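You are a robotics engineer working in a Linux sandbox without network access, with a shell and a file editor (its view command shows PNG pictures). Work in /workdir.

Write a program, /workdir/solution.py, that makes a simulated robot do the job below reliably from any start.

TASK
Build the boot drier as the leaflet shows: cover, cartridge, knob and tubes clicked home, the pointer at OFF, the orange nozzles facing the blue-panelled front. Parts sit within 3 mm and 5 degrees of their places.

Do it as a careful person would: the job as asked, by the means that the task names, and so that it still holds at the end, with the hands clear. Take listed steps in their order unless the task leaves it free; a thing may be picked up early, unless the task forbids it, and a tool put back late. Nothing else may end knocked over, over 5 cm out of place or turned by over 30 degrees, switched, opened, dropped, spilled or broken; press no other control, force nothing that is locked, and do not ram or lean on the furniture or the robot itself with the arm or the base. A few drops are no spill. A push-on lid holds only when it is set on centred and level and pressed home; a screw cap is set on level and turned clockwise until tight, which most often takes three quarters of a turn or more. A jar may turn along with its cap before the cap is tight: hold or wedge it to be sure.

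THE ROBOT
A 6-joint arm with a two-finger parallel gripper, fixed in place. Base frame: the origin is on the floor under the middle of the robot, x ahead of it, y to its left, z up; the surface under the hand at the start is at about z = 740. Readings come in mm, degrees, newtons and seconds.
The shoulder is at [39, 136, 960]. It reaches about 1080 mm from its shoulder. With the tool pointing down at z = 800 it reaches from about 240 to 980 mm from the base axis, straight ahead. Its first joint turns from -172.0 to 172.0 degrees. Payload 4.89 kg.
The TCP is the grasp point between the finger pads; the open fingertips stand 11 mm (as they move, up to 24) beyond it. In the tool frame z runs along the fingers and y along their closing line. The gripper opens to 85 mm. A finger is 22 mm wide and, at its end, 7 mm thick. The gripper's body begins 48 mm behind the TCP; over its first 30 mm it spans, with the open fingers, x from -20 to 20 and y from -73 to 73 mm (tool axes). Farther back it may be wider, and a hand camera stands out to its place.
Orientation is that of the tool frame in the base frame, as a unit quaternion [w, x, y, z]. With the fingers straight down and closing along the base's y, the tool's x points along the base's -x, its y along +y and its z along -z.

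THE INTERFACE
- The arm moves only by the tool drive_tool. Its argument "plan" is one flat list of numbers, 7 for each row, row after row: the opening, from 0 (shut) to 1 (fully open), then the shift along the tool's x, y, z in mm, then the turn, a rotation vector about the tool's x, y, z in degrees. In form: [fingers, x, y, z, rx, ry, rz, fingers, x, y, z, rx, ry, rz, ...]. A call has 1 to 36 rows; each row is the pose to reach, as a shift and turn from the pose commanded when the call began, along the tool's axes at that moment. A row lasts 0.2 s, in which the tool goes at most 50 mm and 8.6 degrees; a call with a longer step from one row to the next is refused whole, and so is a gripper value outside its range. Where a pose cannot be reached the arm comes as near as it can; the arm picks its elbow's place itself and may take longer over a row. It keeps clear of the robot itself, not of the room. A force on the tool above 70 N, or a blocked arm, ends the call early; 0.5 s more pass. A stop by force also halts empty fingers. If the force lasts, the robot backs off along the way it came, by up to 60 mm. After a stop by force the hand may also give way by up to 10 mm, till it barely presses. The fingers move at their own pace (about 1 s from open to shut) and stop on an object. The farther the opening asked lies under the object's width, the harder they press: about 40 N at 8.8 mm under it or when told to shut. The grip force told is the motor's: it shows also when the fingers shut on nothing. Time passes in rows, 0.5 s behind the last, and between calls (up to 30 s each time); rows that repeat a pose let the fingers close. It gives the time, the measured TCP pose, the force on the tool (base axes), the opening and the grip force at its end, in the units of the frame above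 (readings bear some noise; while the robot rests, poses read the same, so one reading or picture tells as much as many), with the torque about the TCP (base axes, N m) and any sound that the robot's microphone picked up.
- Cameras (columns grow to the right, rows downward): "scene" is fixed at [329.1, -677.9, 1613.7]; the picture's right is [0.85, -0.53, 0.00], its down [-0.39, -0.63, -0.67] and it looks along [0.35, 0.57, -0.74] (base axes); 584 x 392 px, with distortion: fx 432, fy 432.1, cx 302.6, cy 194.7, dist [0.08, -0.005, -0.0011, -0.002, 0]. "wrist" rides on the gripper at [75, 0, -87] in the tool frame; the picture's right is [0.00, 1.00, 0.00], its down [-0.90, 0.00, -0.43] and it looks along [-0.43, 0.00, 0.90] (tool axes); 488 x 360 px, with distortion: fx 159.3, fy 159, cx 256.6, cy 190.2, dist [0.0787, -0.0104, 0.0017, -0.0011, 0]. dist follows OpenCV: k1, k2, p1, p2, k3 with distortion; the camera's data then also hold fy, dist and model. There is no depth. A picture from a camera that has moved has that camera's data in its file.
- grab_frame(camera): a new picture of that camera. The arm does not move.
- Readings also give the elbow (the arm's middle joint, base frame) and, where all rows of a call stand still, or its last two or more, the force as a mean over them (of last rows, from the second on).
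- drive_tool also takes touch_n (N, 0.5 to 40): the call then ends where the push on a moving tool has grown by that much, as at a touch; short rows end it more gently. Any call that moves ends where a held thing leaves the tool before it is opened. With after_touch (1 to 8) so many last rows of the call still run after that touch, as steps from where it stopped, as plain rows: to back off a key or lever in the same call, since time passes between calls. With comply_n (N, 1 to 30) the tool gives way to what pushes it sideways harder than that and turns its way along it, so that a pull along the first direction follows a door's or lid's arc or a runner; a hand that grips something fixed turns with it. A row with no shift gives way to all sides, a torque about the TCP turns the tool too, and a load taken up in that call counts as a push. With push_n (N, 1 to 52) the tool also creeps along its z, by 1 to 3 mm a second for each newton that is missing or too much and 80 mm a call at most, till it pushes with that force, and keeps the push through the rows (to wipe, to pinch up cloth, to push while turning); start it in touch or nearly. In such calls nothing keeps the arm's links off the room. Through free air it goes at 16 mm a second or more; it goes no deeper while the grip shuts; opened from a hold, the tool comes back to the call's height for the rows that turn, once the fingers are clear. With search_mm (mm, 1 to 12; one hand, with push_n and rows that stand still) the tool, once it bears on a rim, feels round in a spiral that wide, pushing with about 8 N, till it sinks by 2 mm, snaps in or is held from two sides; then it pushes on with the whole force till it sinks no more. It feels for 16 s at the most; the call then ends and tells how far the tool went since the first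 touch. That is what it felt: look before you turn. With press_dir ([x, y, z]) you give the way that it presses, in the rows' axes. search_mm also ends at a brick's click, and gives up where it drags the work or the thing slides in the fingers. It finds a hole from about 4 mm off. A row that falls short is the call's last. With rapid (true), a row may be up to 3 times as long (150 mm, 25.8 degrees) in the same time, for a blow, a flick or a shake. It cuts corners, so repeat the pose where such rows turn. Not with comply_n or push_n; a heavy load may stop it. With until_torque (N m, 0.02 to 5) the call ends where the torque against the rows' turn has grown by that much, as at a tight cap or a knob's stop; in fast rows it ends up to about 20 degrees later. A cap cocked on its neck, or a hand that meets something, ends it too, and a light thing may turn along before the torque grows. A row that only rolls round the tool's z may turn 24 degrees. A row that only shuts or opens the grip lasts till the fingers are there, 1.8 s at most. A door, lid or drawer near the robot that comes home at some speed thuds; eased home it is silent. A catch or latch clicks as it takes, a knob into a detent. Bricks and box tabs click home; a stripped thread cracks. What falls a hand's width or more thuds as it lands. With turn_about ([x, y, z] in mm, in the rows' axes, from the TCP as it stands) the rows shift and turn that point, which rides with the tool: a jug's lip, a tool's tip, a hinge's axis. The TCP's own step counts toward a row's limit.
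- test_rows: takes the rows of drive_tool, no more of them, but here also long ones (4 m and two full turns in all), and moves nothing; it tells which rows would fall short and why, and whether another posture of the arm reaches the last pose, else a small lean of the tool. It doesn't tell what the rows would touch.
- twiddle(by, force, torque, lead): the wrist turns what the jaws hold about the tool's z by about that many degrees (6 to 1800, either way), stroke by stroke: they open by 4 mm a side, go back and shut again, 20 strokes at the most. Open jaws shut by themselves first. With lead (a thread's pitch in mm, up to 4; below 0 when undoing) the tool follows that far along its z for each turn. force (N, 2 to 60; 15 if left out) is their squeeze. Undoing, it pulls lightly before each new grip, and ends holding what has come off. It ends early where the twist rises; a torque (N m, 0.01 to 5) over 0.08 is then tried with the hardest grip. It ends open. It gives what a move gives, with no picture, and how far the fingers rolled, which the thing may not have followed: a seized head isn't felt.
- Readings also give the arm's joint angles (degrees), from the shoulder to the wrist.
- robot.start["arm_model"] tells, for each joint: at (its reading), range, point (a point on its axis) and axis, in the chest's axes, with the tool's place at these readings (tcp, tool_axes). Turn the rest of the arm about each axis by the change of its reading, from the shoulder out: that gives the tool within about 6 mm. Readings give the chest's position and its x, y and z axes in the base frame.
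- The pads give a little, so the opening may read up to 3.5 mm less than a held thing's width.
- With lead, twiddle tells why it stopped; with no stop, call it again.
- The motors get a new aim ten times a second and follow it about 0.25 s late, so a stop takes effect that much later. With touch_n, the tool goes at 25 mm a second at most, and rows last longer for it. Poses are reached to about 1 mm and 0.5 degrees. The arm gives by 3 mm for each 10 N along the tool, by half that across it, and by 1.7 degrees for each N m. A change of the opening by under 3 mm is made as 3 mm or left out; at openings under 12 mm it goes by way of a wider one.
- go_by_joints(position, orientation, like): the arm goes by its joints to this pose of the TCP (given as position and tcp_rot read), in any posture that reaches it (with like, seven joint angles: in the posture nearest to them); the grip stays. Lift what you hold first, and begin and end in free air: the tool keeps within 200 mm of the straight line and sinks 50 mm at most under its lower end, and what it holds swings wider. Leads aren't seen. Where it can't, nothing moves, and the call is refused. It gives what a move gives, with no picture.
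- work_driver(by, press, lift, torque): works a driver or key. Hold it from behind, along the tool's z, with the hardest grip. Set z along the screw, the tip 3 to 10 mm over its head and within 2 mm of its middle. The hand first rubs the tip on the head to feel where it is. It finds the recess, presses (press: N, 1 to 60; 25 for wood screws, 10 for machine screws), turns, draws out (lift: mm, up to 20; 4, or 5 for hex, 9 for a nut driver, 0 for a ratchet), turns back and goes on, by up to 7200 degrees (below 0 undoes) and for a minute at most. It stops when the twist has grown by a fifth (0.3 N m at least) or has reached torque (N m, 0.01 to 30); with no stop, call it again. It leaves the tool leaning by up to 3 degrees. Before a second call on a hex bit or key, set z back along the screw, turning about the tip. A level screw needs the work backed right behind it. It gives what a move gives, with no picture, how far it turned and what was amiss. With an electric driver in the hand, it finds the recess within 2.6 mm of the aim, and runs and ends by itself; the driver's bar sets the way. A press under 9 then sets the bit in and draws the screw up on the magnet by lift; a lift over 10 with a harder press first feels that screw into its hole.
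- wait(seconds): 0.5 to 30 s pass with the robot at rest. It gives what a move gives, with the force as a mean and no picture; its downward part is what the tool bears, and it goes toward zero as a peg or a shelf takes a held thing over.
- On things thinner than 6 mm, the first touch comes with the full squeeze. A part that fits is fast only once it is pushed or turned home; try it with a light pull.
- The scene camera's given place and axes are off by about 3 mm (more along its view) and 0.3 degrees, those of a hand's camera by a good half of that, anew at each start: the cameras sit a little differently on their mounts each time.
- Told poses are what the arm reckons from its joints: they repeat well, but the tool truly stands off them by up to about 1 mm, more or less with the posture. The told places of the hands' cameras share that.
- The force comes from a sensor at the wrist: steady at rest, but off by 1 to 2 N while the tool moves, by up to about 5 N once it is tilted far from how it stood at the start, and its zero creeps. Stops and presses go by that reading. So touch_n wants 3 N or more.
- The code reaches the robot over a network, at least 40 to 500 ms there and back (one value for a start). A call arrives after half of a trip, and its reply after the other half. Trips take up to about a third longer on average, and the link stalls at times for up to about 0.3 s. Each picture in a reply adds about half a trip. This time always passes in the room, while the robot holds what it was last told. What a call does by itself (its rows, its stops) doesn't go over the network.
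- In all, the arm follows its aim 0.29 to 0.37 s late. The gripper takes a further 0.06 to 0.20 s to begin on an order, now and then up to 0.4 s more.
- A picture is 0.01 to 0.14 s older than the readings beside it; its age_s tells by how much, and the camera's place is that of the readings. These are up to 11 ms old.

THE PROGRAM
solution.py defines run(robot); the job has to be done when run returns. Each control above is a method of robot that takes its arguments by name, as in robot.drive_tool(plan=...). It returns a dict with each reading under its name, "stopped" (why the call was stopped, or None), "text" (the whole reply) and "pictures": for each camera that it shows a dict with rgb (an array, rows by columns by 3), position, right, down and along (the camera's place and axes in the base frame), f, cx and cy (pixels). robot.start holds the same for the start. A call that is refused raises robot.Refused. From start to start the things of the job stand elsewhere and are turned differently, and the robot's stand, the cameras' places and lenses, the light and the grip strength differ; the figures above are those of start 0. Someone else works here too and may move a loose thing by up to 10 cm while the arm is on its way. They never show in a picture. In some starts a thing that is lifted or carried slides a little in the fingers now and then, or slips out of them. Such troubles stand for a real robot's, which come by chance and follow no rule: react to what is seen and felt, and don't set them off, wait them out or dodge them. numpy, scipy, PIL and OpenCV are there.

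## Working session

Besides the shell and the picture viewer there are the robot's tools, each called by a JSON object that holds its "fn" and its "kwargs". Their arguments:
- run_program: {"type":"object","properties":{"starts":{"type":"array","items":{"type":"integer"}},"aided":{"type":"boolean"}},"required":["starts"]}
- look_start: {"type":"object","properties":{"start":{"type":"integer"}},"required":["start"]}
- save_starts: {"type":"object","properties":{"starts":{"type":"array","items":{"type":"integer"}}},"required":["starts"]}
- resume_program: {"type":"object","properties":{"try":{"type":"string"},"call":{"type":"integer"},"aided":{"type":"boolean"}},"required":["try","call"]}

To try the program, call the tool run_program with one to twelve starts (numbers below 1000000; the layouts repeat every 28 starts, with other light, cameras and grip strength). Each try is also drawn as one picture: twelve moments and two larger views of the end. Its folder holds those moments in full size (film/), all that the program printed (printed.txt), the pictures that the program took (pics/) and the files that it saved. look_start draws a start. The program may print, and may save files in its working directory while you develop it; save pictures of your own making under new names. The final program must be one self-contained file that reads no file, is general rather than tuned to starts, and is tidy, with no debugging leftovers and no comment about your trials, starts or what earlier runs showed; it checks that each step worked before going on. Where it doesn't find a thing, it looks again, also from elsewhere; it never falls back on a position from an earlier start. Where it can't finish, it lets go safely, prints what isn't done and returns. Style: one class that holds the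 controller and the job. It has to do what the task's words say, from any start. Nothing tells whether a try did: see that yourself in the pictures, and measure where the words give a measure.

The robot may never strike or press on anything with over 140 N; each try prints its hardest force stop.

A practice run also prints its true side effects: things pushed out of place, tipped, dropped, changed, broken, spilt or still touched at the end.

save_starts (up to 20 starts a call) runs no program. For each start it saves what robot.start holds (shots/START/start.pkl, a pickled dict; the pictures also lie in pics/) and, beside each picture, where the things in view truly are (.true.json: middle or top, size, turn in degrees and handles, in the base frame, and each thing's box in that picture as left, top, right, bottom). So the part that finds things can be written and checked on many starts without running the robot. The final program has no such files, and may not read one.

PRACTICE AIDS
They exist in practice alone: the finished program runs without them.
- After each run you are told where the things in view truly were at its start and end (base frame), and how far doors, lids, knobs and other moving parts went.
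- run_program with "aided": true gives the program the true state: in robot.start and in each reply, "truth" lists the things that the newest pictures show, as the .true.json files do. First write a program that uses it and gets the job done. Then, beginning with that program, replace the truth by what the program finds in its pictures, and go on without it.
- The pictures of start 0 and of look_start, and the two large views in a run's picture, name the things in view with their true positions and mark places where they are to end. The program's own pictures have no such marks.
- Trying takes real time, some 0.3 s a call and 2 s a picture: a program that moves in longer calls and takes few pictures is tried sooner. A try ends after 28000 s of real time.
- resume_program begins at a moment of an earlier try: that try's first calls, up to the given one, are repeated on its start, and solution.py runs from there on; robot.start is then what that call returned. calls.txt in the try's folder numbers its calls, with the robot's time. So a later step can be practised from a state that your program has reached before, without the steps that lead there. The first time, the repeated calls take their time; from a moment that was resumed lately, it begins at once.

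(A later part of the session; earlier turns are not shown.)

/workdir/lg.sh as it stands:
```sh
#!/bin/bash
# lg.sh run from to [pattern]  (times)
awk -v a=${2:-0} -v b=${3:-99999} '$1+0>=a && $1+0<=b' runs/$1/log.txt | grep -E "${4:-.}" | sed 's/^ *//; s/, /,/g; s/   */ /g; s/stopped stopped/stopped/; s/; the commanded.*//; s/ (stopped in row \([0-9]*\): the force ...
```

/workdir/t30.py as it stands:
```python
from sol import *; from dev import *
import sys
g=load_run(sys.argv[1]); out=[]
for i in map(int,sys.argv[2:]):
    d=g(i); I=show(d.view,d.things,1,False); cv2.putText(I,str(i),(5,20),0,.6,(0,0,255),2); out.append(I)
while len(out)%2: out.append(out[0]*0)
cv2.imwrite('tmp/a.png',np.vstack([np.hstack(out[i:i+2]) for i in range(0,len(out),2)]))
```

{"fn": "run_program", "kwargs": {"starts": [2,4,6,7,8,10,11,12,13,15,16,20], "aided": true}}

```text
start 2: the program ran to its end; ended at 704 s after 293 calls; force stops 0; side effects: none; picture: runs/016_start2/film.png
truly, at the start (base frame, mm): blower unit middle [496.0, -286.0, 783.0], turned -162.0 degrees; orange boot nozzle middle [591.0, 21.0, 788.0], turned -86.0 degrees; orange boot nozzle middle [630.0, -632.0, 788.0], turned -98.0 degrees; yellow glove cap middle [580.0, -45.0, 775.0], turned 37.0 degrees; yellow glove cap middle [549.0, -618.0, 775.0], turned -87.0 degrees; air filter middle [329.0, -525.0, 751.0], turned 91.0 degrees; long tube middle [683.0, 28.0, 822.0], turned -86.0 degrees; long tube middle [721.0, -645.0, 822.0], turned -98.0 degrees; short tube middle [688.0, -46.0, 792.0], turned -86.0 degrees; short tube middle [732.0, -572.0, 792.0], turned -98.0 degrees; blue filter cover middle [471.0, -25.0, 762.0], turned -86.0 degrees; green scent cartridge middle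 [579.0, -549.0, 771.0], turned -98.0 degrees; timer knob middle [510.0, -539.0, 758.0], turned -98.0 degrees; filter board middle [613.0, -592.0, 752.0], turned -98.0 degrees
truly, at the end (base frame, mm): blower unit middle [496.0, -286.0, 783.0], turned -162.0 degrees; orange boot nozzle middle [606.0, -287.0, 976.0], turned -160.0 degrees; orange boot nozzle middle [406.0, -351.0, 976.0], turned -163.0 degrees; yellow glove cap middle [587.0, -204.0, 904.0], turned 2.0 degrees; yellow glove cap middle [374.0, -272.0, 904.0], turned 40.0 degrees; air filter middle [510.0, -328.0, 817.0], turned -162.0 degrees; long tube middle [611.0, -303.0, 880.0], turned -120.0 degrees; long tube middle [411.0, -367.0, 880.0], turned -102.0 degrees; short tube middle [587.0, -204.0, 850.0], turned -81.0 degrees; short tube middle [374.0, -272.0, 850.0], turned -164.0 degrees; blue filter cover middle [509.0, -329.0, 820.0], turned -162.0 degrees; green scent cartridge middle [516.0, -232.0, 829.0], turned -91.0 degrees; timer knob middle [448.0, -254.0, 816.0], turned -163.0 degrees; cover board middle [571.0, -18.0, 752.0], turned -86.0 degrees
The boot drier is built.

start 4: the program ran to its end; ended at 797 s after 337 calls; force stops 0; side effects: none; picture: runs/016_start4/film.png
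truly, at the start (base frame, mm): blower unit middle [538.0, -196.0, 783.0], turned 177.0 degrees; orange boot nozzle middle [590.0, 103.0, 788.0], turned -81.0 degrees; orange boot nozzle middle [522.0, -436.0, 788.0], turned -83.0 degrees; yellow glove cap middle [909.0, 60.0, 767.0], turned -114.0 degrees; yellow glove cap middle [781.0, -533.0, 767.0], turned -21.0 degrees; air filter middle [562.0, -546.0, 751.0], turned 17.0 degrees; long tube middle [681.0, 118.0, 822.0], turned -81.0 degrees; long tube middle [614.0, -425.0, 822.0], turned -83.0 degrees; short tube middle [693.0, 45.0, 792.0], turned -81.0 degrees; short tube middle [605.0, -351.0, 792.0], turned -83.0 degrees; blue filter cover middle [487.0, 43.0, 762.0], turned -148.0 degrees; green scent cartridge middle [451.0, -370.0, 771.0], turned -83.0 degrees; timer knob middle [382.0, -378.0, 758.0], turned -83.0 degrees; filter board middle [495.0, -402.0, 752.0], turned -83.0 degrees; leaflet middle [807.0, -257.0, 873.0], turned -90.0 degrees; handle board middle [510.0, -680.0, 813.0], turned 0.0 degrees
truly, at the end (base frame, mm): blower unit middle [538.0, -197.0, 783.0], turned 177.0 degrees; orange boot nozzle middle [432.0, -226.0, 976.0], turned 177.0 degrees; orange boot nozzle middle [641.0, -237.0, 976.0], turned 176.0 degrees; yellow glove cap middle [653.0, -153.0, 904.0], turned 115.0 degrees; yellow glove cap middle [429.0, -140.0, 904.0], turned -116.0 degrees; air filter middle [535.0, -242.0, 817.0], turned -3.0 degrees; long tube middle [431.0, -243.0, 880.0], turned -129.0 degrees; long tube middle [640.0, -254.0, 880.0], turned -63.0 degrees; short tube middle [653.0, -153.0, 850.0], turned -34.0 degrees; short tube middle [429.0, -140.0, 850.0], turned 87.0 degrees;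 blue filter cover middle [536.0, -241.0, 820.0], turned 177.0 degrees; green scent cartridge middle [577.0, -154.0, 829.0], turned -50.0 degrees; timer knob middle [505.0, -150.0, 816.0], turned 175.0 degrees; cover board middle [574.0, 62.0, 752.0], turned -81.0 degrees
The boot drier is built.

start 6: the program ran to its end; ended at 688 s after 287 calls; force stops 0; side effects: none; picture: runs/016_start6/film.png
truly, at the start (base frame, mm): blower unit middle [580.0, -242.0, 783.0], turned -180.0 degrees; orange boot nozzle middle [709.0, 65.0, 788.0], turned -91.0 degrees; orange boot nozzle middle [653.0, -482.0, 788.0], turned -94.0 degrees; yellow glove cap middle [756.0, -89.0, 767.0], turned -170.0 degrees; yellow glove cap middle [728.0, -579.0, 767.0], turned 90.0 degrees; air filter middle [550.0, -587.0, 751.0], turned 30.0 degrees; long tube middle [802.0, 63.0, 822.0], turned -91.0 degrees; long tube middle [745.0, -488.0, 822.0], turned -94.0 degrees; short tube middle [800.0, -11.0, 792.0], turned -91.0 degrees; short tube middle [750.0, -414.0, 792.0], turned -94.0 degrees; blue filter cover middle [586.0, 32.0, 762.0], turned -91.0 degrees; green scent cartridge middle [595.0, -404.0, 771.0], turned -94.0 degrees; timer knob middle [527.0, -381.0, 758.0], turned 172.0 degrees; cover board middle [686.0, 29.0, 752.0], turned -91.0 degrees; blue side brush middle [650.0, 171.0, 773.0], turned -90.0 degrees
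truly, at the end (base frame, mm): blower unit middle [579.0, -241.0, 783.0], turned -180.0 degrees; orange boot nozzle middle [475.0, -276.0, 976.0], turned -180.0 degrees; orange boot nozzle middle [685.0, -276.0, 976.0], turned -180.0 degrees; yellow glove cap middle [691.0, -190.0, 904.0], turned 143.0 degrees; yellow glove cap middle [467.0, -192.0, 904.0], turned 150.0 degrees; air filter middle [580.0, -286.0, 817.0], turned 1.0 degrees; long tube middle [474.0, -293.0, 880.0], turned -136.0 degrees; long tube middle [684.0, -292.0, 880.0], turned -88.0 degrees; short tube middle [691.0, -190.0, 850.0], turned -106.0 degrees; short tube middle [467.0, -191.0, 850.0], turned -122.0 degrees; blue filter cover middle [579.0, -286.0, 820.0], turned -179.0 degrees; green scent cartridge middle [614.0, -196.0, 829.0], turned -77.0 degrees; timer knob middle [543.0, -196.0, 816.0], turned -178.0 degrees
The boot drier is built.

start 7: the program ran to its end; ended at 924 s after 397 calls; force stops 0; side effects: none; picture: runs/016_start7/film.png
truly, at the start (base frame, mm): blower unit middle [664.0, -165.0, 783.0], turned 174.0 degrees; orange boot nozzle middle [714.0, 73.0, 788.0], turned -87.0 degrees; orange boot nozzle middle [658.0, -440.0, 788.0], turned -91.0 degrees; yellow glove cap middle [893.0, 70.0, 767.0], turned -166.0 degrees; yellow glove cap middle [707.0, -543.0, 767.0], turned 49.0 degrees; air filter middle [495.0, -458.0, 759.0], turned 64.0 degrees; long tube middle [806.0, 78.0, 822.0], turned -87.0 degrees; long tube middle [750.0, -442.0, 822.0], turned -91.0 degrees; short tube middle [810.0, 4.0, 792.0], turned -87.0 degrees; short tube middle [752.0, -368.0, 792.0], turned -91.0 degrees; blue filter cover middle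 [593.0, 30.0, 762.0], turned -87.0 degrees; green scent cartridge middle [614.0, -368.0, 763.0], turned 49.0 degrees; timer knob middle [527.0, -363.0, 758.0], turned -91.0 degrees; blue side brush middle [650.0, 221.0, 773.0], turned -90.0 degrees; blue side brush middle [650.0, 309.0, 773.0], turned -90.0 degrees; side brush board middle [650.0, 265.0, 755.0], turned -90.0 degrees
truly, at the end (base frame, mm): blower unit middle [666.0, -172.0, 783.0], turned 174.0 degrees; orange boot nozzle middle [779.0, -24.0, 779.0], turned -165.0 degrees; orange boot nozzle middle [766.0, -216.0, 976.0], turned 175.0 degrees; yellow glove cap middle [893.0, 70.0, 767.0], turned -166.0 degrees; yellow glove cap middle [707.0, -543.0, 767.0], turned 49.0 degrees; air filter middle [662.0, -216.0, 817.0], turned 175.0 degrees; long tube middle [556.0, -213.0, 880.0], turned -126.0 degrees; long tube middle [765.0, -234.0, 880.0], turned -81.0 degrees; short tube middle [810.0, 3.0, 792.0], turned -87.0 degrees; short tube middle [752.0, -368.0, 792.0], turned -91.0 degrees; blue filter cover middle [662.0, -216.0, 820.0], turned 174.0 degrees; green scent cartridge middle [706.0, -130.0, 829.0], turned 77.0 degrees; timer knob middle [635.0, -123.0, 816.0], turned 174.0 degrees; blue side brush middle [650.0, 221.0, 773.0], turned -90.0 degrees
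Stopping: the nozzle could not be fitted
Not done: nozzle, short tube, short tube, cap, cap

start 8: the program ran to its end; ended at 686 s after 297 calls; force stops 0; side effects: none; picture: runs/016_start8/film.png
truly, at the start (base frame, mm): blower unit middle [437.0, -210.0, 783.0], turned -4.0 degrees; orange boot nozzle middle [582.0, 172.0, 788.0], turned -86.0 degrees; orange boot nozzle middle [683.0, -439.0, 788.0], turned -90.0 degrees; yellow glove cap middle [638.0, -198.0, 767.0], turned 67.0 degrees; yellow glove cap middle [665.0, -118.0, 767.0], turned 41.0 degrees; air filter middle [405.0, -381.0, 751.0], turned -93.0 degrees; long tube middle [674.0, 178.0, 822.0], turned -86.0 degrees; long tube middle [775.0, -439.0, 822.0], turned -90.0 degrees; short tube middle [679.0, 104.0, 792.0], turned -86.0 degrees; short tube middle [775.0, -365.0, 792.0], turned -90.0 degrees; blue filter cover middle [458.0, 114.0, 762.0], turned -83.0 degrees; green scent cartridge middle [620.0, -365.0, 771.0], turned -90.0 degrees; timer knob middle [550.0, -365.0, 758.0], turned -90.0 degrees; cover board middle [561.0, 134.0, 752.0], turned -86.0 degrees; blue side brush middle [600.0, 271.0, 773.0], turned -90.0 degrees
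truly, at the end (base frame, mm): blower unit middle [437.0, -210.0, 783.0], turned -4.0 degrees; orange boot nozzle middle [335.0, -169.0, 976.0], turned -4.0 degrees; orange boot nozzle middle [543.0, -182.0, 976.0], turned -4.0 degrees; yellow glove cap middle [322.0, -253.0, 904.0], turned 35.0 degrees; yellow glove cap middle [546.0, -268.0, 904.0], turned 119.0 degrees; air filter middle [440.0, -166.0, 817.0], turned -3.0 degrees; long tube middle [335.0, -152.0, 880.0], turned -137.0 degrees; long tube middle [545.0, -165.0, 880.0], turned -93.0 degrees; short tube middle [545.0, -268.0, 850.0], turned -131.0 degrees; short tube middle [322.0, -253.0, 850.0], turned -124.0 degrees; blue filter cover middle [440.0, -166.0, 820.0], turned 176.0 degrees; green scent cartridge middle [398.0, -253.0, 829.0], turned -93.0 degrees; timer knob middle [470.0, -258.0, 816.0], turned -5.0 degrees
The boot drier is built.

start 10: the program ran to its end; ended at 744 s after 321 calls; force stops 0; side effects: none; picture: runs/016_start10/film.png
truly, at the start (base frame, mm): blower unit middle [460.0, -235.0, 783.0], turned -1.0 degrees; orange boot nozzle middle [622.0, 80.0, 788.0], turned -91.0 degrees; orange boot nozzle middle [640.0, -583.0, 788.0], turned -86.0 degrees; yellow glove cap middle [904.0, 26.0, 767.0], turned 154.0 degrees; yellow glove cap middle [724.0, -239.0, 767.0], turned 78.0 degrees; air filter middle [299.0, -555.0, 751.0], turned 128.0 degrees; long tube middle [714.0, 79.0, 822.0], turned -91.0 degrees; long tube middle [732.0, -577.0, 822.0], turned -86.0 degrees; short tube middle [713.0, 5.0, 792.0], turned -91.0 degrees; short tube middle [727.0, -503.0, 792.0], turned -86.0 degrees; blue filter cover middle [499.0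, 45.0, 762.0], turned -91.0 degrees; green scent cartridge middle [573.0, -514.0, 771.0], turned -86.0 degrees; timer knob middle [517.0, -497.0, 758.0], turned 87.0 degrees
truly, at the end (base frame, mm): blower unit middle [458.0, -229.0, 783.0], turned 1.0 degrees; orange boot nozzle middle [353.0, -197.0, 976.0], turned 1.0 degrees; orange boot nozzle middle [563.0, -193.0, 976.0], turned 2.0 degrees; yellow glove cap middle [571.0, -278.0, 904.0], turned -86.0 degrees; yellow glove cap middle [346.0, -282.0, 904.0], turned 6.0 degrees; air filter middle [457.0, -185.0, 817.0], turned -178.0 degrees; long tube middle [352.0, -180.0, 880.0], turned -149.0 degrees; long tube middle [562.0, -176.0, 880.0], turned -71.0 degrees; short tube middle [571.0, -278.0, 850.0], turned -130.0 degrees; short tube middle [347.0, -282.0, 850.0], turned -116.0 degrees; blue filter cover middle [457.0, -185.0, 820.0], turned -179.0 degrees; green scent cartridge middle [423.0, -275.0, 829.0], turned -82.0 degrees; timer knob middle [495.0, -274.0, 816.0], turned 1.0 degrees
The boot drier is built.

start 11: the program ran to its end; ended at 1377 s after 471 calls; force stops 0; side effects: none; picture: runs/016_start11/film.png
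truly, at the start (base frame, mm): blower unit middle [500.0, -247.0, 783.0], turned 92.0 degrees; orange boot nozzle middle [605.0, 62.0, 788.0], turned -92.0 degrees; orange boot nozzle middle [641.0, -554.0, 788.0], turned -89.0 degrees; yellow glove cap middle [658.0, -280.0, 767.0], turned -51.0 degrees; yellow glove cap middle [857.0, -592.0, 767.0], turned -115.0 degrees; air filter middle [292.0, -391.0, 751.0], turned -120.0 degrees; long tube middle [697.0, 59.0, 822.0], turned -92.0 degrees; long tube middle [733.0, -552.0, 822.0], turned -89.0 degrees; short tube middle [695.0, -15.0, 792.0], turned -92.0 degrees; short tube middle [731.0, -478.0, 792.0], turned -89.0 degrees; blue filter cover middle [482.0, 28.0, 762.0], turned -92.0 degrees; green scent cartridge middle [583.0, -464.0, 763.0], turned -95.0 degrees; timer knob middle [506.0, -483.0, 758.0], turned -89.0 degrees; blue side brush middle [550.0, 171.0, 773.0], turned -90.0 degrees; cover board middle [581.0, 25.0, 752.0], turned -92.0 degrees; blue side brush middle [550.0, 259.0, 773.0], turned -90.0 degrees
truly, at the end (base frame, mm): blower unit middle [499.0, -247.0, 783.0], turned 91.0 degrees; orange boot nozzle middle [463.0, -142.0, 976.0], turned 92.0 degrees; orange boot nozzle middle [468.0, -352.0, 976.0], turned 92.0 degrees; yellow glove cap middle [552.0, -357.0, 904.0], turned -67.0 degrees; yellow glove cap middle [547.0, -133.0, 904.0], turned 140.0 degrees; air filter middle [455.0, -248.0, 817.0], turned -88.0 degrees; long tube middle [445.0, -143.0, 880.0], turned -125.0 degrees; long tube middle [451.0, -353.0, 880.0], turned -90.0 degrees; short tube middle [547.0, -133.0, 850.0], turned -78.0 degrees; short tube middle [553.0, -357.0, 850.0], turned -89.0 degrees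; blue filter cover middle [455.0, -248.0, 820.0], turned -89.0 degrees; green scent cartridge middle [546.0, -281.0, 829.0], turned 32.0 degrees; timer knob middle [544.0, -209.0, 816.0], turned 91.0 degrees
The boot drier is built.

start 12: the program ran to its end; ended at 680 s after 294 calls; force stops 1, the hardest at 70 N; side effects: none; picture: runs/016_start12/film.png
truly, at the start (base frame, mm): blower unit middle [470.0, -477.0, 783.0], turned -127.0 degrees; orange boot nozzle middle [775.0, -337.0, 788.0], turned -132.0 degrees; orange boot nozzle middle [349.0, -758.0, 788.0], turned -135.0 degrees; yellow glove cap middle [421.0, -202.0, 767.0], turned 148.0 degrees; yellow glove cap middle [326.0, -857.0, 767.0], turned 36.0 degrees; air filter middle [160.0, -725.0, 751.0], turned -113.0 degrees; long tube middle [843.0, -398.0, 822.0], turned -132.0 degrees; long tube middle [414.0, -823.0, 822.0], turned -135.0 degrees; short tube middle [794.0, -453.0, 792.0], turned -132.0 degrees; short tube middle [467.0, -771.0, 792.0], turned -135.0 degrees; blue filter cover middle [642.0, -290.0, 762.0], turned -90.0 degrees; green scent cartridge middle [339.0, -654.0, 763.0], turned -128.0 degrees; timer knob middle [308.0, -612.0, 758.0], turned -135.0 degrees; cover board middle [733.0, -349.0, 752.0], turned -132.0 degrees; blue side brush middle [793.0, -197.0, 773.0], turned -135.0 degrees
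truly, at the end (base frame, mm): blower unit middle [470.0, -477.0, 783.0], turned -127.0 degrees; orange boot nozzle middle [560.0, -414.0, 976.0], turned -126.0 degrees; orange boot nozzle middle [434.0, -582.0, 976.0], turned -127.0 degrees; yellow glove cap middle [497.0, -357.0, 904.0], turned 2.0 degrees; yellow glove cap middle [362.0, -536.0, 904.0], turned 158.0 degrees; air filter middle [505.0, -504.0, 817.0], turned -127.0 degrees; long tube middle [574.0, -424.0, 880.0], turned -140.0 degrees; long tube middle [447.0, -592.0, 880.0], turned -124.0 degrees; short tube middle [497.0, -357.0, 850.0], turned -164.0 degrees; short tube middle [362.0, -536.0, 850.0], turned -128.0 degrees; blue filter cover middle [505.0, -504.0, 820.0], turned -127.0 degrees; green scent cartridge middle [455.0, -421.0, 829.0], turned 105.0 degrees; timer knob middle [412.0, -478.0, 816.0], turned -128.0 degrees
The boot drier is built.

start 13: the program ran to its end; ended at 654 s after 295 calls; force stops 0; side effects: none; picture: runs/016_start13/film.png
truly, at the start (base frame, mm): blower unit middle [570.0, -261.0, 783.0], turned -89.0 degrees; orange boot nozzle middle [579.0, 50.0, 788.0], turned -93.0 degrees; orange boot nozzle middle [567.0, -570.0, 788.0], turned -88.0 degrees; yellow glove cap middle [718.0, -253.0, 767.0], turned -49.0 degrees; yellow glove cap middle [730.0, -424.0, 767.0], turned 3.0 degrees; air filter middle [402.0, -338.0, 751.0], turned 58.0 degrees; long tube middle [671.0, 45.0, 822.0], turned -93.0 degrees; long tube middle [659.0, -566.0, 822.0], turned -88.0 degrees; short tube middle [667.0, -29.0, 792.0], turned -93.0 degrees; short tube middle [656.0, -492.0, 792.0], turned -88.0 degrees; blue filter cover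 middle [438.0, 31.0, 762.0], turned -37.0 degrees; green scent cartridge middle [501.0, -498.0, 771.0], turned -88.0 degrees; timer knob middle [431.0, -501.0, 758.0], turned -88.0 degrees
truly, at the end (base frame, mm): blower unit middle [570.0, -261.0, 783.0], turned -89.0 degrees; orange boot nozzle middle [602.0, -155.0, 976.0], turned -89.0 degrees; orange boot nozzle middle [606.0, -365.0, 976.0], turned -89.0 degrees; yellow glove cap middle [517.0, -149.0, 904.0], turned 41.0 degrees; yellow glove cap middle [521.0, -373.0, 904.0], turned -21.0 degrees; air filter middle [614.0, -260.0, 817.0], turned 91.0 degrees; long tube middle [619.0, -155.0, 880.0], turned -115.0 degrees; long tube middle [623.0, -365.0, 880.0], turned -72.0 degrees; short tube middle [517.0, -150.0, 850.0], turned -63.0 degrees; short tube middle [521.0, -373.0, 850.0], turned -94.0 degrees; blue filter cover middle [614.0, -260.0, 820.0], turned -89.0 degrees; green scent cartridge middle [523.0, -225.0, 829.0], turned -73.0 degrees; timer knob middle [525.0, -297.0, 816.0], turned -88.0 degrees; cover board middle [555.0, 14.0, 752.0], turned -94.0 degrees
The boot drier is built.

start 15: the program ran to its end; ended at 710 s after 305 calls; force stops 0; side effects: none; picture: runs/016_start15/film.png
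truly, at the start (base frame, mm): blower unit middle [607.0, -144.0, 783.0], turned -87.0 degrees; orange boot nozzle middle [585.0, 177.0, 788.0], turned -88.0 degrees; orange boot nozzle middle [610.0, -484.0, 788.0], turned -93.0 degrees; yellow glove cap middle [779.0, 165.0, 767.0], turned 169.0 degrees; yellow glove cap middle [351.0, -131.0, 767.0], turned 128.0 degrees; air filter middle [802.0, -450.0, 751.0], turned -89.0 degrees; long tube middle [677.0, 180.0, 822.0], turned -88.0 degrees; long tube middle [703.0, -489.0, 822.0], turned -93.0 degrees; short tube middle [680.0, 106.0, 792.0], turned -88.0 degrees; short tube middle [707.0, -415.0, 792.0], turned -93.0 degrees; blue filter cover middle [463.0, 135.0, 762.0], turned -88.0 degrees; green scent cartridge middle [552.0, -407.0, 771.0], turned -93.0 degrees; timer knob middle [482.0, -403.0, 758.0], turned -93.0 degrees; cover board middle [563.0, 139.0, 752.0], turned -88.0 degrees; blue side brush middle [550.0, 271.0, 773.0], turned -90.0 degrees; leaflet middle [847.0, -140.0, 873.0], turned -89.0 degrees
truly, at the end (base frame, mm): blower unit middle [607.0, -144.0, 783.0], turned -87.0 degrees; orange boot nozzle middle [636.0, -38.0, 976.0], turned -87.0 degrees; orange boot nozzle middle [647.0, -248.0, 976.0], turned -87.0 degrees; yellow glove cap middle [562.0, -259.0, 904.0], turned -65.0 degrees; yellow glove cap middle [551.0, -35.0, 904.0], turned -18.0 degrees; air filter middle [651.0, -142.0, 817.0], turned -87.0 degrees; long tube middle [653.0, -37.0, 880.0], turned -116.0 degrees; long tube middle [663.0, -246.0, 880.0], turned -85.0 degrees; short tube middle [551.0, -35.0, 850.0], turned -67.0 degrees; short tube middle [562.0, -258.0, 850.0], turned -57.0 degrees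; blue filter cover middle [651.0, -142.0, 820.0], turned -87.0 degrees; green scent cartridge middle [559.0, -110.0, 829.0], turned -74.0 degrees; timer knob middle [563.0, -182.0, 816.0], turned -87.0 degrees; cover board middle [563.0, 138.0, 752.0], turned -88.0 degrees
The boot drier is built.

start 16: the program ran to its end; ended at 1228 s after 469 calls; force stops 0; side effects: none; picture: runs/016_start16/film.png
truly, at the start (base frame, mm): blower unit middle [576.0, -205.0, 783.0], turned 6.0 degrees; orange boot nozzle middle [633.0, 39.0, 788.0], turned -90.0 degrees; orange boot nozzle middle [623.0, -495.0, 788.0], turned -71.0 degrees; yellow glove cap middle [752.0, 139.0, 767.0], turned 163.0 degrees; yellow glove cap middle [839.0, -551.0, 767.0], turned -36.0 degrees; air filter middle [563.0, -639.0, 751.0], turned -155.0 degrees; long tube middle [725.0, 39.0, 822.0], turned -90.0 degrees; long tube middle [711.0, -465.0, 822.0], turned -71.0 degrees; short tube middle [725.0, -35.0, 792.0], turned -90.0 degrees; short tube middle [686.0, -395.0, 792.0], turned -71.0 degrees; blue filter cover middle [510.0, 2.0, 762.0], turned -90.0 degrees; green scent cartridge middle [555.0, -431.0, 763.0], turned -14.0 degrees; timer knob middle [495.0, -466.0, 758.0], turned 127.0 degrees; cover board middle [610.0, 2.0, 752.0], turned -90.0 degrees; blue side brush middle [550.0, 171.0, 773.0], turned -90.0 degrees; leaflet middle [879.0, -250.0, 873.0], turned -90.0 degrees
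truly, at the end (base frame, mm): blower unit middle [576.0, -205.0, 783.0], turned 6.0 degrees; orange boot nozzle middle [467.0, -183.0, 976.0], turned 5.0 degrees; orange boot nozzle middle [676.0, -160.0, 976.0], turned 6.0 degrees; yellow glove cap middle [752.0, 139.0, 767.0], turned 163.0 degrees; yellow glove cap middle [839.0, -551.0, 767.0], turned -36.0 degrees; air filter middle [571.0, -161.0, 817.0], turned -174.0 degrees; long tube middle [466.0, -166.0, 880.0], turned -130.0 degrees; long tube middle [674.0, -143.0, 880.0], turned -51.0 degrees; short tube middle [692.0, -244.0, 850.0], turned -154.0 degrees; short tube middle [470.0, -268.0, 850.0], turned -92.0 degrees; blue filter cover middle [571.0, -161.0, 820.0], turned -174.0 degrees; green scent cartridge middle [545.0, -255.0, 829.0], turned -132.0 degrees; timer knob middle [616.0, -247.0, 816.0], turned 7.0 degrees
Stopping: the cap could not be fitted
Not done: cap, cap

start 20: the program ran to its end; ended at 847 s after 308 calls; force stops 0; side effects: none; picture: runs/016_start20/film.png
truly, at the start (base frame, mm): blower unit middle [716.0, -290.0, 783.0], turned -93.0 degrees; orange boot nozzle middle [611.0, -1.0, 788.0], turned -93.0 degrees; orange boot nozzle middle [622.0, -581.0, 788.0], turned -94.0 degrees; yellow glove cap middle [459.0, -359.0, 767.0], turned -25.0 degrees; yellow glove cap middle [665.0, -485.0, 775.0], turned -104.0 degrees; air filter middle [866.0, -612.0, 751.0], turned 66.0 degrees; long tube middle [704.0, -6.0, 822.0], turned -93.0 degrees; long tube middle [715.0, -587.0, 822.0], turned -94.0 degrees; short tube middle [700.0, -80.0, 792.0], turned -93.0 degrees; short tube middle [719.0, -513.0, 792.0], turned -94.0 degrees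; blue filter cover middle [487.0, -33.0, 762.0], turned -93.0 degrees; green scent cartridge middle [578.0, -507.0, 763.0], turned -86.0 degrees; timer knob middle [495.0, -499.0, 758.0], turned -94.0 degrees; cover board middle [587.0, -37.0, 752.0], turned -93.0 degrees; filter board middle [602.0, -543.0, 752.0], turned -94.0 degrees
truly, at the end (base frame, mm): blower unit middle [719.0, -287.0, 783.0], turned -91.0 degrees; orange boot nozzle middle [754.0, -182.0, 976.0], turned -92.0 degrees; orange boot nozzle middle [752.0, -392.0, 976.0], turned -93.0 degrees; yellow glove cap middle [670.0, -175.0, 904.0], turned -35.0 degrees; yellow glove cap middle [667.0, -398.0, 904.0], turned -153.0 degrees; air filter middle [763.0, -288.0, 817.0], turned 90.0 degrees; long tube middle [771.0, -182.0, 880.0], turned -111.0 degrees; long tube middle [769.0, -392.0, 880.0], turned -75.0 degrees; short tube middle [669.0, -174.0, 850.0], turned -92.0 degrees; short tube middle [667.0, -398.0, 850.0], turned -102.0 degrees; blue filter cover middle [763.0, -287.0, 820.0], turned -91.0 degrees; green scent cartridge middle [674.0, -250.0, 829.0], turned -106.0 degrees; timer knob middle [673.0, -322.0, 816.0], turned -89.0 degrees; cover board middle [587.0, -37.0, 752.0], turned -93.0 degrees
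The boot drier is built.
```

```bash
cd /workdir; cat > tr.sh <<'EOF'
#!/bin/bash
# tr.sh RUNPREFIX : counts of troubles per start
grep -E "TROUBLE|INJECTED|Traceback" runs/$1_*/log.txt | sed 's/runs.[0-9]*_start//; s/.log.txt:/ /; s/ (stopped in row.*//; s/INJECTED drop \([a-z ]*\) \[.*/x INJ \1/' | awk '{r=$1; $1="";$2="";$3="";$4=""; sub(/^ */,""); if(!((r,$0) in c)) o[r]=o[r] "|" $0; c[r,$0]++} END{for(r in o){n=split(o[r],a,"|"); s=""; for(i=2;i<=n;i++) s=s c[r,a[i]] "x " a[i] "; "; print r": "s}}' | sort -n | sed 's/the //g'
EOF
chmod +x tr.sh; ./tr.sh 016; awk '/STEP 6 /{f=1} f' runs/016_start7/log.txt | sed 's/^ *//; s/, /,/g; s/   */ /g' | cut -c1-170 | grep -v STEP | head -60
```

```text
4: 1x a move was cut short; 1x fingers did not close on cap; 
6: 1x fingers did not close on cover; 
7: 2x cartridge slipped out of fingers; 1x fingers did not close on cartridge; 1x nozzle slipped out of fingers; 11x there is no room to take nozzle; 
10: 1x blower unit was not where it had been; 1x knob slipped out of fingers; 
11: 6x fingers did not close on cap; 2x a move was cut short; 
16: 10x fingers did not close on cap; 2x a move was cut short; 
494.2 c215 plan nozzle tcp [-0.0,-0.0,45.1] w41 lean 0 effort 1 joints [-46.0,47.0,75.0,-0.0,0.0,46.0] direct 0.2s
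503.7 c218 inspect p44 nozzle [0.74,0.46,0.74,0.62] moved [0.0,-0.4,0.0] err [-1.2,0.3,1.2] yaw -0.9 tilt 0.0/0
521.7 c226 held p45 [0.7,0.7,0.6,0.63] w 40.8 change [1.0,-0.1,-0.9] [-0.0,-0.2,-0.4] err [0.4,2.0,2.3] yaw -0.2 tilt 0.4/1
521.7 c226 unit p45 [0.71] moved [0.3,0.4,0.2] 0.01 err [-0.5,0.7,0.8] yaw 0.4 tilt 0.0/0
526.9 c229 lower aside 0.5 above 23.0 tilt 0.3 twist -0.2 lean 0 -> aside 0.8 above 17.1 tilt 0.6 twist -0.2 lean 1 [1.0,1.1,-1.0]
545.4 c231 push 10 ['search_mm'] aside 11.1 above 2.4 tilt 0.1 twist 2.7 lean 0 [-0.9,6.9,0.0] w 40.8
548.4 c233 push 14 ['comply_n'] aside 7.3 above 2.0 tilt 0.2 twist 2.7 lean 0 [0.0,6.2,3.7] w 40.8
553.2 c236 unit p46 [0.67] moved [2.0,-6.6,0.2] -0.12 err [-0.5,1.1,1.0] yaw 0.3 tilt 0.0/0
553.2 c236 seat p46 [0.69] aside 0.5 above 2.2 tilt 0.7 twist 2.4 err [-0.7,1.2,3.0] yaw -0.3 tilt 0.6/0
559.5 c239 lower z 1047.1 -> z 1031.9 [-0.6,-0.1,0.6]
562.5 c241 push 15 ['comply_n'] z 1031.5 [-1.0,0.2,6.1] w 0.0
566.7 c244 unit p47 [0.72] moved [0.1,0.3,0.0] 0.15 err [-0.4,1.4,1.0] yaw 0.4 tilt 0.0/0
566.7 c244 seat p47 [0.69] aside 0.6 above 0.5 tilt 0.6 twist 3.0 err [-1.2,0.5,1.4] yaw 0.4 tilt 0.6/0
566.7 c244 plan nozzle tcp [-0.0,-0.0,45.1] w41 lean 1 effort 1 joints [-29.0,35.0,67.0,-0.0,-1.0,-64.0] direct 0.2s
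569.6 c247 unit p48 [0.73] moved [-0.2,-0.2,0.1] -0.1 err [-0.6,1.2,1.1] yaw 0.3 tilt 0.0/0
569.6 c247 seat p48 [0.66] aside 0.3 above 0.7 tilt 0.8 twist 2.3 err [-1.5,0.5,1.6] yaw -0.4 tilt 0.8/0
582.1 c254 unit p49 [0.71] moved [0.2,0.2,0.0] 0.11 err [-0.4,1.4,1.1] yaw 0.4 tilt 0.0/0
582.1 c254 seat p49 [0.67] aside 0.6 above 1.1 tilt 0.7 twist 0.5 err [-0.9,0.5,2.1] yaw -0.1 tilt 0.7/0
582.1 c254 plan nozzle tcp [-0.0,-0.0,45.1] w41 lean 0 effort 1 joints [-5.0,38.0,92.0,0.0,-0.0,8.0] direct 0.2s
597.8 c258 inspect p50 nozzle [0.71,0.49,0.7,0.59] moved [0.4,-0.9,0.0] err [-1.1,-0.3,1.2] yaw -2.0 tilt 0.0/0
609.6 c263 heard thud
609.6 c263 stopped stopped in row 9: the held thing left the tool; the commanded pose is now the measured one
611.2 c264 TROUBLE the nozzle slipped out of the fingers
636.2 c276 stock p53 [('nozzle',[779.0,-20.0,774.0],45,'err [-0.2,4.5,-4.5] yaw -151.0 tilt 45.3/114')]
636.2 c276 TROUBLE there is no room to take the nozzle
661.1 c286 stock p56 [('nozzle',[780.0,-21.0,769.0],38,'err [1.3,3.1,-9.8] yaw -154.2 tilt 38.3/114')]
661.1 c286 TROUBLE there is no room to take the nozzle
685.8 c296 stock p59 [('nozzle',[779.0,-20.0,772.0],34,'err [-0.2,3.5,-6.6] yaw -158.7 tilt 34.3/114')]
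685.8 c296 TROUBLE there is no room to take the nozzle
709.3 c306 stock p62 [('nozzle',[781.0,-19.0,771.0],51,'err [2.5,4.7,-8.5] yaw -143.0 tilt 51.1/114')]
709.3 c306 TROUBLE there is no room to take the nozzle
732.9 c316 stock p65 [('nozzle',[778.0,-19.0,771.0],31,'err [-0.9,4.8,-7.8] yaw -161.3 tilt 31.1/114')]
732.9 c316 TROUBLE there is no room to take the nozzle
757.5 c326 stock p68 [('nozzle',[780.0,-18.0,772.0],46,'err [1.3,5.5,-6.8] yaw -149.7 tilt 46.5/114')]
757.5 c326 TROUBLE there is no room to take the nozzle
781.5 c336 stock p71 [('nozzle',[782.0,-21.0,769.0],42,'err [2.6,3.2,-9.7] yaw -146.8 tilt 41.8/114')]
781.5 c336 TROUBLE there is no room to take the nozzle
805.2 c346 stock p74 [('nozzle',[782.0,-21.0,768.0],44,'err [3.3,2.8,-11.0] yaw -146.5 tilt 44.4/114')]
805.2 c346 TROUBLE there is no room to take the nozzle
828.6 c356 stock p77 [('nozzle',[779.0,-20.0,771.0],34,'err [-0.0,4.3,-7.8] yaw -157.2 tilt 33.6/114')]
828.6 c356 TROUBLE there is no room to take the nozzle
852.0 c366 stock p80 []
880.9 c385 stock p88 [('nozzle',[785.0,-20.0,769.0],90,'err [6.1,4.1,-9.6] yaw -136.3 tilt 90.0/114')]
880.9 c385 TROUBLE there is no room to take the nozzle
915.0 c395 stock p91 [('nozzle',[779.0,-20.0,770.0],34,'err [0.3,4.3,-8.6] yaw -157.7 tilt 34.1/114')]
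915.0 c395 TROUBLE there is no room to take the nozzle
915.0 c395 Stopping: the nozzle could not be fitted
924.2 c397 Not done: nozzle,short tube,short tube,cap,cap
924.2 c397 END 7
```

```bash
cd /workdir && head -1 runs/016_start16/log.txt | cut -c1-700; awk '/STEP 10 /{f=1} f' runs/016_start16/log.txt | sed 's/^ *//; s/, /,/g; s/   */ /g' | cut -c1-170 | grep -v STEP | head -24; echo; W=170 ./lg.sh 016_start11 0 3000 'TROUBLE|stock|STOPOVER|inspect.*cap|plan cap' | head -40
```

```text
  48.8 c26 stock p11 [('long tube', [709.0, -465.0, 823.0], 0, ''), ('long tube', [723.0, 39.0, 823.0], 0, ''), ('short tube', [723.0, -35.0, 793.0], 0, ''), ('short tube', [685.0, -395.0, 793.0], 0, ''), ('nozzle', [621.0, -495.0, 789.0], 0, ''), ('nozzle', [630.0, 39.0, 789.0], 0, ''), ('cap', [750.0, 138.0, 769.0], 0, ''), ('cap', [837.0, -550.0, 769.0], 0, ''), ('cover', [509.0, 2.0, 763.0], 0, ''), ('cartridge', [553.0, -431.0, 765.0], 87, ''), ('knob', [494.0, -467.0, 759.0], 0, ''), ('filter', [561.0, -638.0, 752.0], 0, '')]
622.5 c243 plan cap tcp [-1.8,1.1,40.9] w41 lean 10 effort 3 joints [-44.0,76.0,22.0,-10.0,3.0,15.0] direct 0.7s
640.1 c247 inspect p47 cap [0.79,0.78,0.45,0.7,0.39,0.25,0.82] moved [0.1,-0.9,-0.0] err [-1.5,-0.3,1.8] yaw 36.3 tilt 0.0/0
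644.5 c249 stopped stopped in row 4: the arm was blocked (upper arm on something outside); the commanded pose
649.3 c252 TROUBLE the fingers did not close on the cap
672.7 c263 stock p50 [('cap',[838.0,-551.0,769.0],0,'err [-0.9,-0.2,1.8] yaw -104.3 tilt 0.0/0')]
672.7 c263 plan cap tcp [0.5,-2.0,40.9] w41 lean 10 effort 3 joints [-44.0,76.0,22.0,-10.0,1.0,8.0] direct 0.7s
687.8 c266 inspect p51 cap [0.84,0.84,0.52,0.77,0.4,0.21,0.82] moved [-0.2,0.2,-0.0] err [-1.1,0.1,1.8] yaw -105.3 tilt 0.0/0
692.0 c268 stopped stopped in row 4: the arm was blocked (upper arm on something outside); the commanded pose
696.9 c271 TROUBLE the fingers did not close on the cap
718.1 c282 stock p54 [('cap',[838.0,-551.0,769.0],0,'err [-1.2,-0.2,1.8] yaw -80.8 tilt 0.0/0')]
718.1 c282 plan cap tcp [-0.5,-2.0,40.9] w41 lean 10 effort 3 joints [-43.0,76.0,22.0,-10.0,0.0,2.0] direct 0.7s
733.6 c285 inspect p55 cap [0.85,0.85,0.51,0.78,0.38,0.22,0.83] moved [-0.2,0.3,-0.0] err [-1.4,0.1,1.8] yaw -80.3 tilt 0.0/0
737.8 c287 stopped stopped in row 4: the arm was blocked (upper arm on something outside); the commanded pose
742.6 c290 TROUBLE the fingers did not close on the cap
766.2 c301 stock p58 [('cap',[838.0,-551.0,769.0],0,'err [-1.3,-0.0,1.8] yaw -117.4 tilt 0.0/0')]
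766.2 c301 plan cap tcp [1.5,-1.5,40.9] w41 lean 10 effort 4 joints [-45.0,77.0,21.0,-9.0,4.0,-154.0] direct 0.7s
789.0 c306 inspect p59 cap [0.85,0.82,0.39,0.85,0.31,0.23,0.86] moved [0.8,-0.7,-0.0] err [-0.5,-0.7,1.8] yaw -117.7 tilt 0.0/0
791.6 c307 stopped stopped in row 3: the arm was blocked (upper arm on something outside); the commanded pose
793.3 c308 TROUBLE a move was cut short (stopped in row 3: the arm was blocked (upper arm on something outside); the commanded pose is now the measured one)
822.4 c320 stock p62 [('cap',[838.0,-551.0,769.0],0,'err [-1.3,-0.1,1.8] yaw -103.0 tilt 0.0/0')]
822.4 c320 plan cap tcp [1.1,-1.8,40.9] w41 lean 10 effort 4 joints [-45.0,77.0,21.0,-9.0,4.0,-155.0] direct 0.6s
844.8 c325 inspect p63 cap [0.85,0.83,0.4,0.84,0.32,0.24,0.84] moved [0.5,-0.5,-0.0] err [-0.8,-0.6,1.8] yaw -102.4 tilt 0.0/0
847.4 c326 stopped stopped in row 3: the arm was blocked (upper arm on something outside); the commanded pose
849.3 c327 TROUBLE a move was cut short (stopped in row 3: the arm was blocked (upper arm on something outside); the commanded pose is now the measured one)

54.3 c26 stock p11 [('long tube',[733.0,-551.0,823.0],0,''),('long tube',[697.0,61.0,823.0],0,''),('short tube',[731.0,-477.0,793.0],0,''),('short tube',[696.0,-13.0,793.
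697.4 c251 plan cap tcp [3.6,2.1,40.4] w41 lean 20 effort 3 joints [-30.0,43.0,85.0,10.0,-18.0,-120.0] direct 0.9s
714.9 c255 inspect p46 cap [0.8,0.79,0.44,0.67,0.34,0.25,0.71] moved [-0.0,0.6,0.0] err [0.2,2.2,1.3] yaw 52.9 tilt 0.0/0
745.8 c268 plan cap tcp [-6.1,0.0,39.5] w41 lean 30 effort 5 joints [-50.0,76.0,31.0,-21.0,22.0,-136.0] direct 0.6s
768.2 c273 inspect p49 cap [0.85,0.85,0.46,0.74,0.35,0.25,0.93] moved [0.0,-0.2,-0.0] err [0.4,1.3,1.3] yaw 114.0 tilt 0.0/0
779.7 c278 TROUBLE the fingers did not close on the cap
816.3 c290 stock p52 [('cap',[857.0,-591.0,768.0],0,'')]
816.3 c290 plan cap tcp [4.3,-4.3,39.5] w41 lean 30 effort 6 joints [-50.0,77.0,27.0,-19.0,24.0,-130.0] direct 0.6s
838.3 c294 inspect p53 cap [0.89,0.89,0.56,0.87,0.31,0.24,0.92] moved [0.5,0.1,-0.0] err [0.6,1.4,1.3] yaw -18.2 tilt 0.0/0
849.6 c299 TROUBLE the fingers did not close on the cap
885.7 c311 stock p56 [('cap',[857.0,-591.0,768.0],0,'')]
885.7 c311 plan cap tcp [4.3,-4.3,39.5] w41 lean 30 effort 6 joints [-50.0,77.0,28.0,-19.0,23.0,-131.0] direct 0.6s
907.8 c315 inspect p57 cap [0.9,0.89,0.57,0.86,0.33,0.25,0.93] moved [0.6,-0.1,-0.0] err [0.4,1.3,1.3] yaw -19.7 tilt 0.0/0
919.1 c320 TROUBLE the fingers did not close on the cap
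953.4 c332 stock p60 [('cap',[857.0,-591.0,768.0],0,'')]
953.4 c332 plan cap tcp [4.3,-4.3,39.5] w41 lean 30 effort 6 joints [-49.0,75.0,33.0,-23.0,20.0,-141.0] direct 0.7s
976.1 c336 inspect p61 cap [0.9,0.89,0.6,0.86,0.34,0.24,0.95] moved [0.5,0.3,-0.0] err [0.6,1.5,1.3] yaw -27.7 tilt 0.0/0
988.5 c341 TROUBLE the fingers did not close on the cap
1025.3 c353 stock p64 [('cap',[857.0,-591.0,768.0],0,'')]
1025.3 c353 plan cap tcp [5.2,-3.0,39.5] w41 lean 30 effort 5 joints [-50.0,75.0,32.0,-22.0,21.0,-138.0] direct 0.6s
1047.7 c357 inspect p65 cap [0.9,0.89,0.58,0.87,0.34,0.24,0.92] moved [0.5,0.0,-0.0] err [0.4,1.4,1.3] yaw -40.4 tilt 0.0/0
1059.2 c362 TROUBLE the fingers did not close on the cap
1095.5 c374 stock p68 [('cap',[857.0,-591.0,768.0],0,'')]
1095.5 c374 plan cap tcp [4.3,-4.3,39.5] w41 lean 30 effort 5 joints [-50.0,77.0,29.0,-20.0,23.0,48.0] direct 0.6s
1114.3 c377 inspect p69 cap [0.86,0.84,0.44,0.65,0.3,0.25,0.86] moved [-0.8,-0.8,-0.0] err [-0.7,0.6,1.3] yaw -14.8 tilt 0.0/0
1126.1 c382 TROUBLE the fingers did not close on the cap
1147.9 c393 stock p72 [('cap',[857.0,-591.0,768.0],0,'')]
1147.9 c393 plan cap tcp [2.9,-2.9,40.4] w41 lean 20 effort 12 joints [-47.0,80.0,18.0,-17.0,11.0,-149.0] direct 0.6s
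1172.6 c398 inspect p73 cap [0.83,0.79,0.44,0.77,0.3,0.23,0.81] moved [1.1,0.4,-0.0] err [1.3,1.7,1.3] yaw -32.5 tilt 0.0/0
1177.8 c400 TROUBLE a move was cut short (stopped in row 3: the arm was blocked (upper arm on something outside)
1209.4 c412 stock p76 [('cap',[857.0,-591.0,768.0],0,'')]
1209.4 c412 plan cap tcp [2.9,-2.9,40.4] w41 lean 20 effort 11 joints [-47.0,81.0,16.0,-16.0,12.0,-145.0] direct 0.7s
1230.5 c416 inspect p77 cap [0.87,0.87,0.46,0.79,0.33,0.25,0.93] moved [0.2,0.3,-0.0] err [0.3,1.7,1.3] yaw -31.6 tilt 0.0/0
1235.6 c418 TROUBLE a move was cut short (stopped in row 3: the arm was blocked (upper arm on something outside)
1269.3 c430 stock p80 [('cap',[857.0,-591.0,768.0],0,'')]
1269.3 c430 plan cap tcp [7.2,-1.9,38.5] w41 lean 38 effort 7 joints [-52.0,75.0,35.0,-23.0,31.0,51.0] direct 0.7s
1291.2 c434 inspect p81 cap [0.86,0.86,0.39,0.63,0.31,0.23,0.85] moved [-0.7,-0.4,-0.0] err [-0.5,0.9,1.3] yaw -49.2 tilt 0.0/0
```

```bash
cd /workdir && python3 t30.py 016_start7 51 52 53 81; cat t27.py; sed -n 272,279p runs/016_start11/calls.txt
```

```text
# fallen search benchmark: run kind first last
from sol import *; from dev import *
import sys,time
K={k.name:k for k in (FILTER,COVER,CARTRIDGE,KNOB,CAP,LONG_TUBE,SHORT_TUBE,NOZZLE)}
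for a in sys.argv[1:]:
    run,name,i,j=a.split(':'); g=load_run(run); D=[g(n) for n in range(int(i),int(j)+1)]; d=D[-1]; V=[x.view for x in D]; k=K[name.replace('_',' ')]
    T=[t for x in D for t in true_of(x,k.name)]
    B=placed(UNIT_SOLIDS,d.unit)+[s for st in STEPS[:d.done] for s in placed(st.kind.solids,d.unit@st.pose)]+[s for p in d.loose for s in placed(p.kind.solids,p.pose)]
    c,r=(d.unit[:3,3],680) if len(V)>4 else (D[1].tool[:3,3],220)
    tb=d.unit[2,3]; fl=tb+np.array([0,8,66])
    for nm,fn in (('tumble',lambda:tumbled_poses(V,k,tb,c,r,B,5)),('rest',lambda:resting_poses(V,k,k.rests,tb+4,c,r,4)+resting_poses(V,k,k.rests,tb+66,d.unit[:3,3],170,3))):
        t=time.time(); G=fn(); t1=time.time(); F=fitted_parts(V,k,G,fl,B+d.fixtures[:1]); s=''
        for f in F[:4]:
            m=carry(f.pose,k.middle); x=min(T,key=lambda x:np.linalg.norm(m-x['centre'])) if T else None
            s+=f' | s{f.score:.2f} m{f.merit:.2f} '+(f'd{np.linalg.norm(m-x["centre"]):.0f} t{angle_between(f.pose[:3,2],Z):.0f}/{x["tilt"]}' if x else '')
        print(a,nm,s,f'{t1-t:.1f}+{time.time()-t1:.1f}s')
272 768.2 s drive_tool
273 768.6 s grab_frame
274 771.7 s drive_tool
275 774.1 s drive_tool
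276 775.6 s drive_tool
277 777.4 s drive_tool
278 779.7 s drive_tool
279 783.7 s drive_tool
```

View /workdir/tmp/a.png

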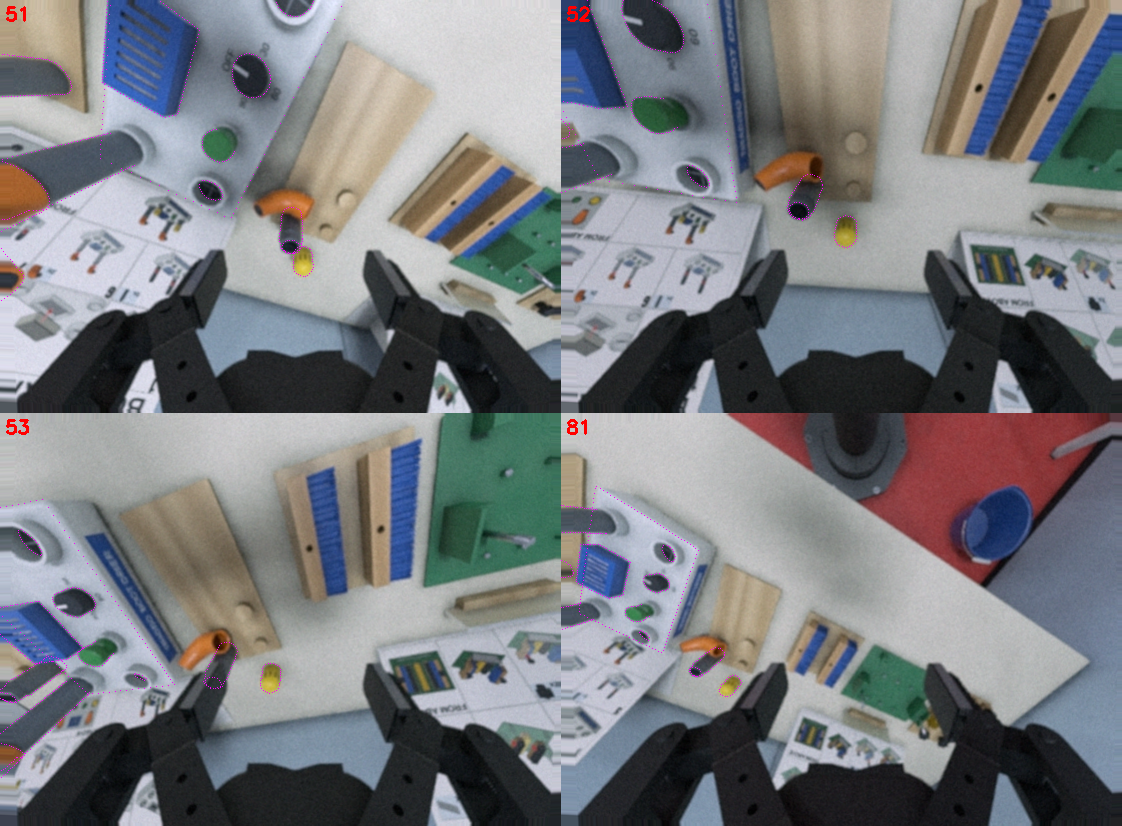

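```bash
cd /workdir && python3 t30.py 016_start11 49 50; W=200 ./lg.sh 016_start4 0 3000 'TROUBLE|stock|inspect.*cap|plan cap|stopped' | tail -8; W=200 ./lg.sh 016_start10 0 3000 'TROUBLE|stock|unit p' | grep -B1 -A1 TROUBLE | cut -c1-200
```

```text
681.8 c289 stock p51 [('cap',[781.0,-532.0,768.0],0,'')]
681.8 c289 plan cap tcp [1.1,1.8,40.9] w41 lean 10 effort 2 joints [-48.0,71.0,30.0,2.0,10.0,102.0] direct 0.7s
700.0 c293 inspect p52 cap [0.8,0.78,0.47,0.72,0.29,0.26,0.78] moved [0.5,0.3,0.0] err [0.7,1.4,1.1] yaw -162.2 tilt 0.0/0
704.0 c295 stopped in row 4: the arm was blocked (upper arm on something outside)
708.4 c298 TROUBLE the fingers did not close on the cap
731.1 c309 stock p55 [('cap',[781.0,-532.0,768.0],0,'')]
731.1 c309 plan cap tcp [2.1,-0.0,40.9] w41 lean 10 effort 2 joints [-48.0,70.0,33.0,0.0,10.0,93.0] direct 0.7s
748.2 c312 inspect p56 cap [0.79,0.77,0.47,0.7,0.28,0.29,0.81] moved [1.0,0.2,0.0] err [1.1,1.2,1.1] yaw -111.8 tilt 0.0/0
146.2 c54 unit p14 [0.31] moved [-1.8,5.7,-0.4] 2.03 err [-1.0,0.1,0.2] yaw 0.1 tilt 0.0/0
146.2 c54 TROUBLE the blower unit was not where it had been
153.8 c57 unit p18 [0.74] moved [-0.1,0.3,0.3] 0.06 err [-1.0,0.3,0.4] yaw 0.2 tilt 0.0/0
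--
281.2 c112 unit p27 [0.8] moved [0.2,0.2,-0.1] -0.02 err [-1.3,-0.3,0.2] yaw 0.0 tilt 0.0/0
284.8 c114 TROUBLE the knob slipped out of the fingers
292.5 c121 stock p30 []
```

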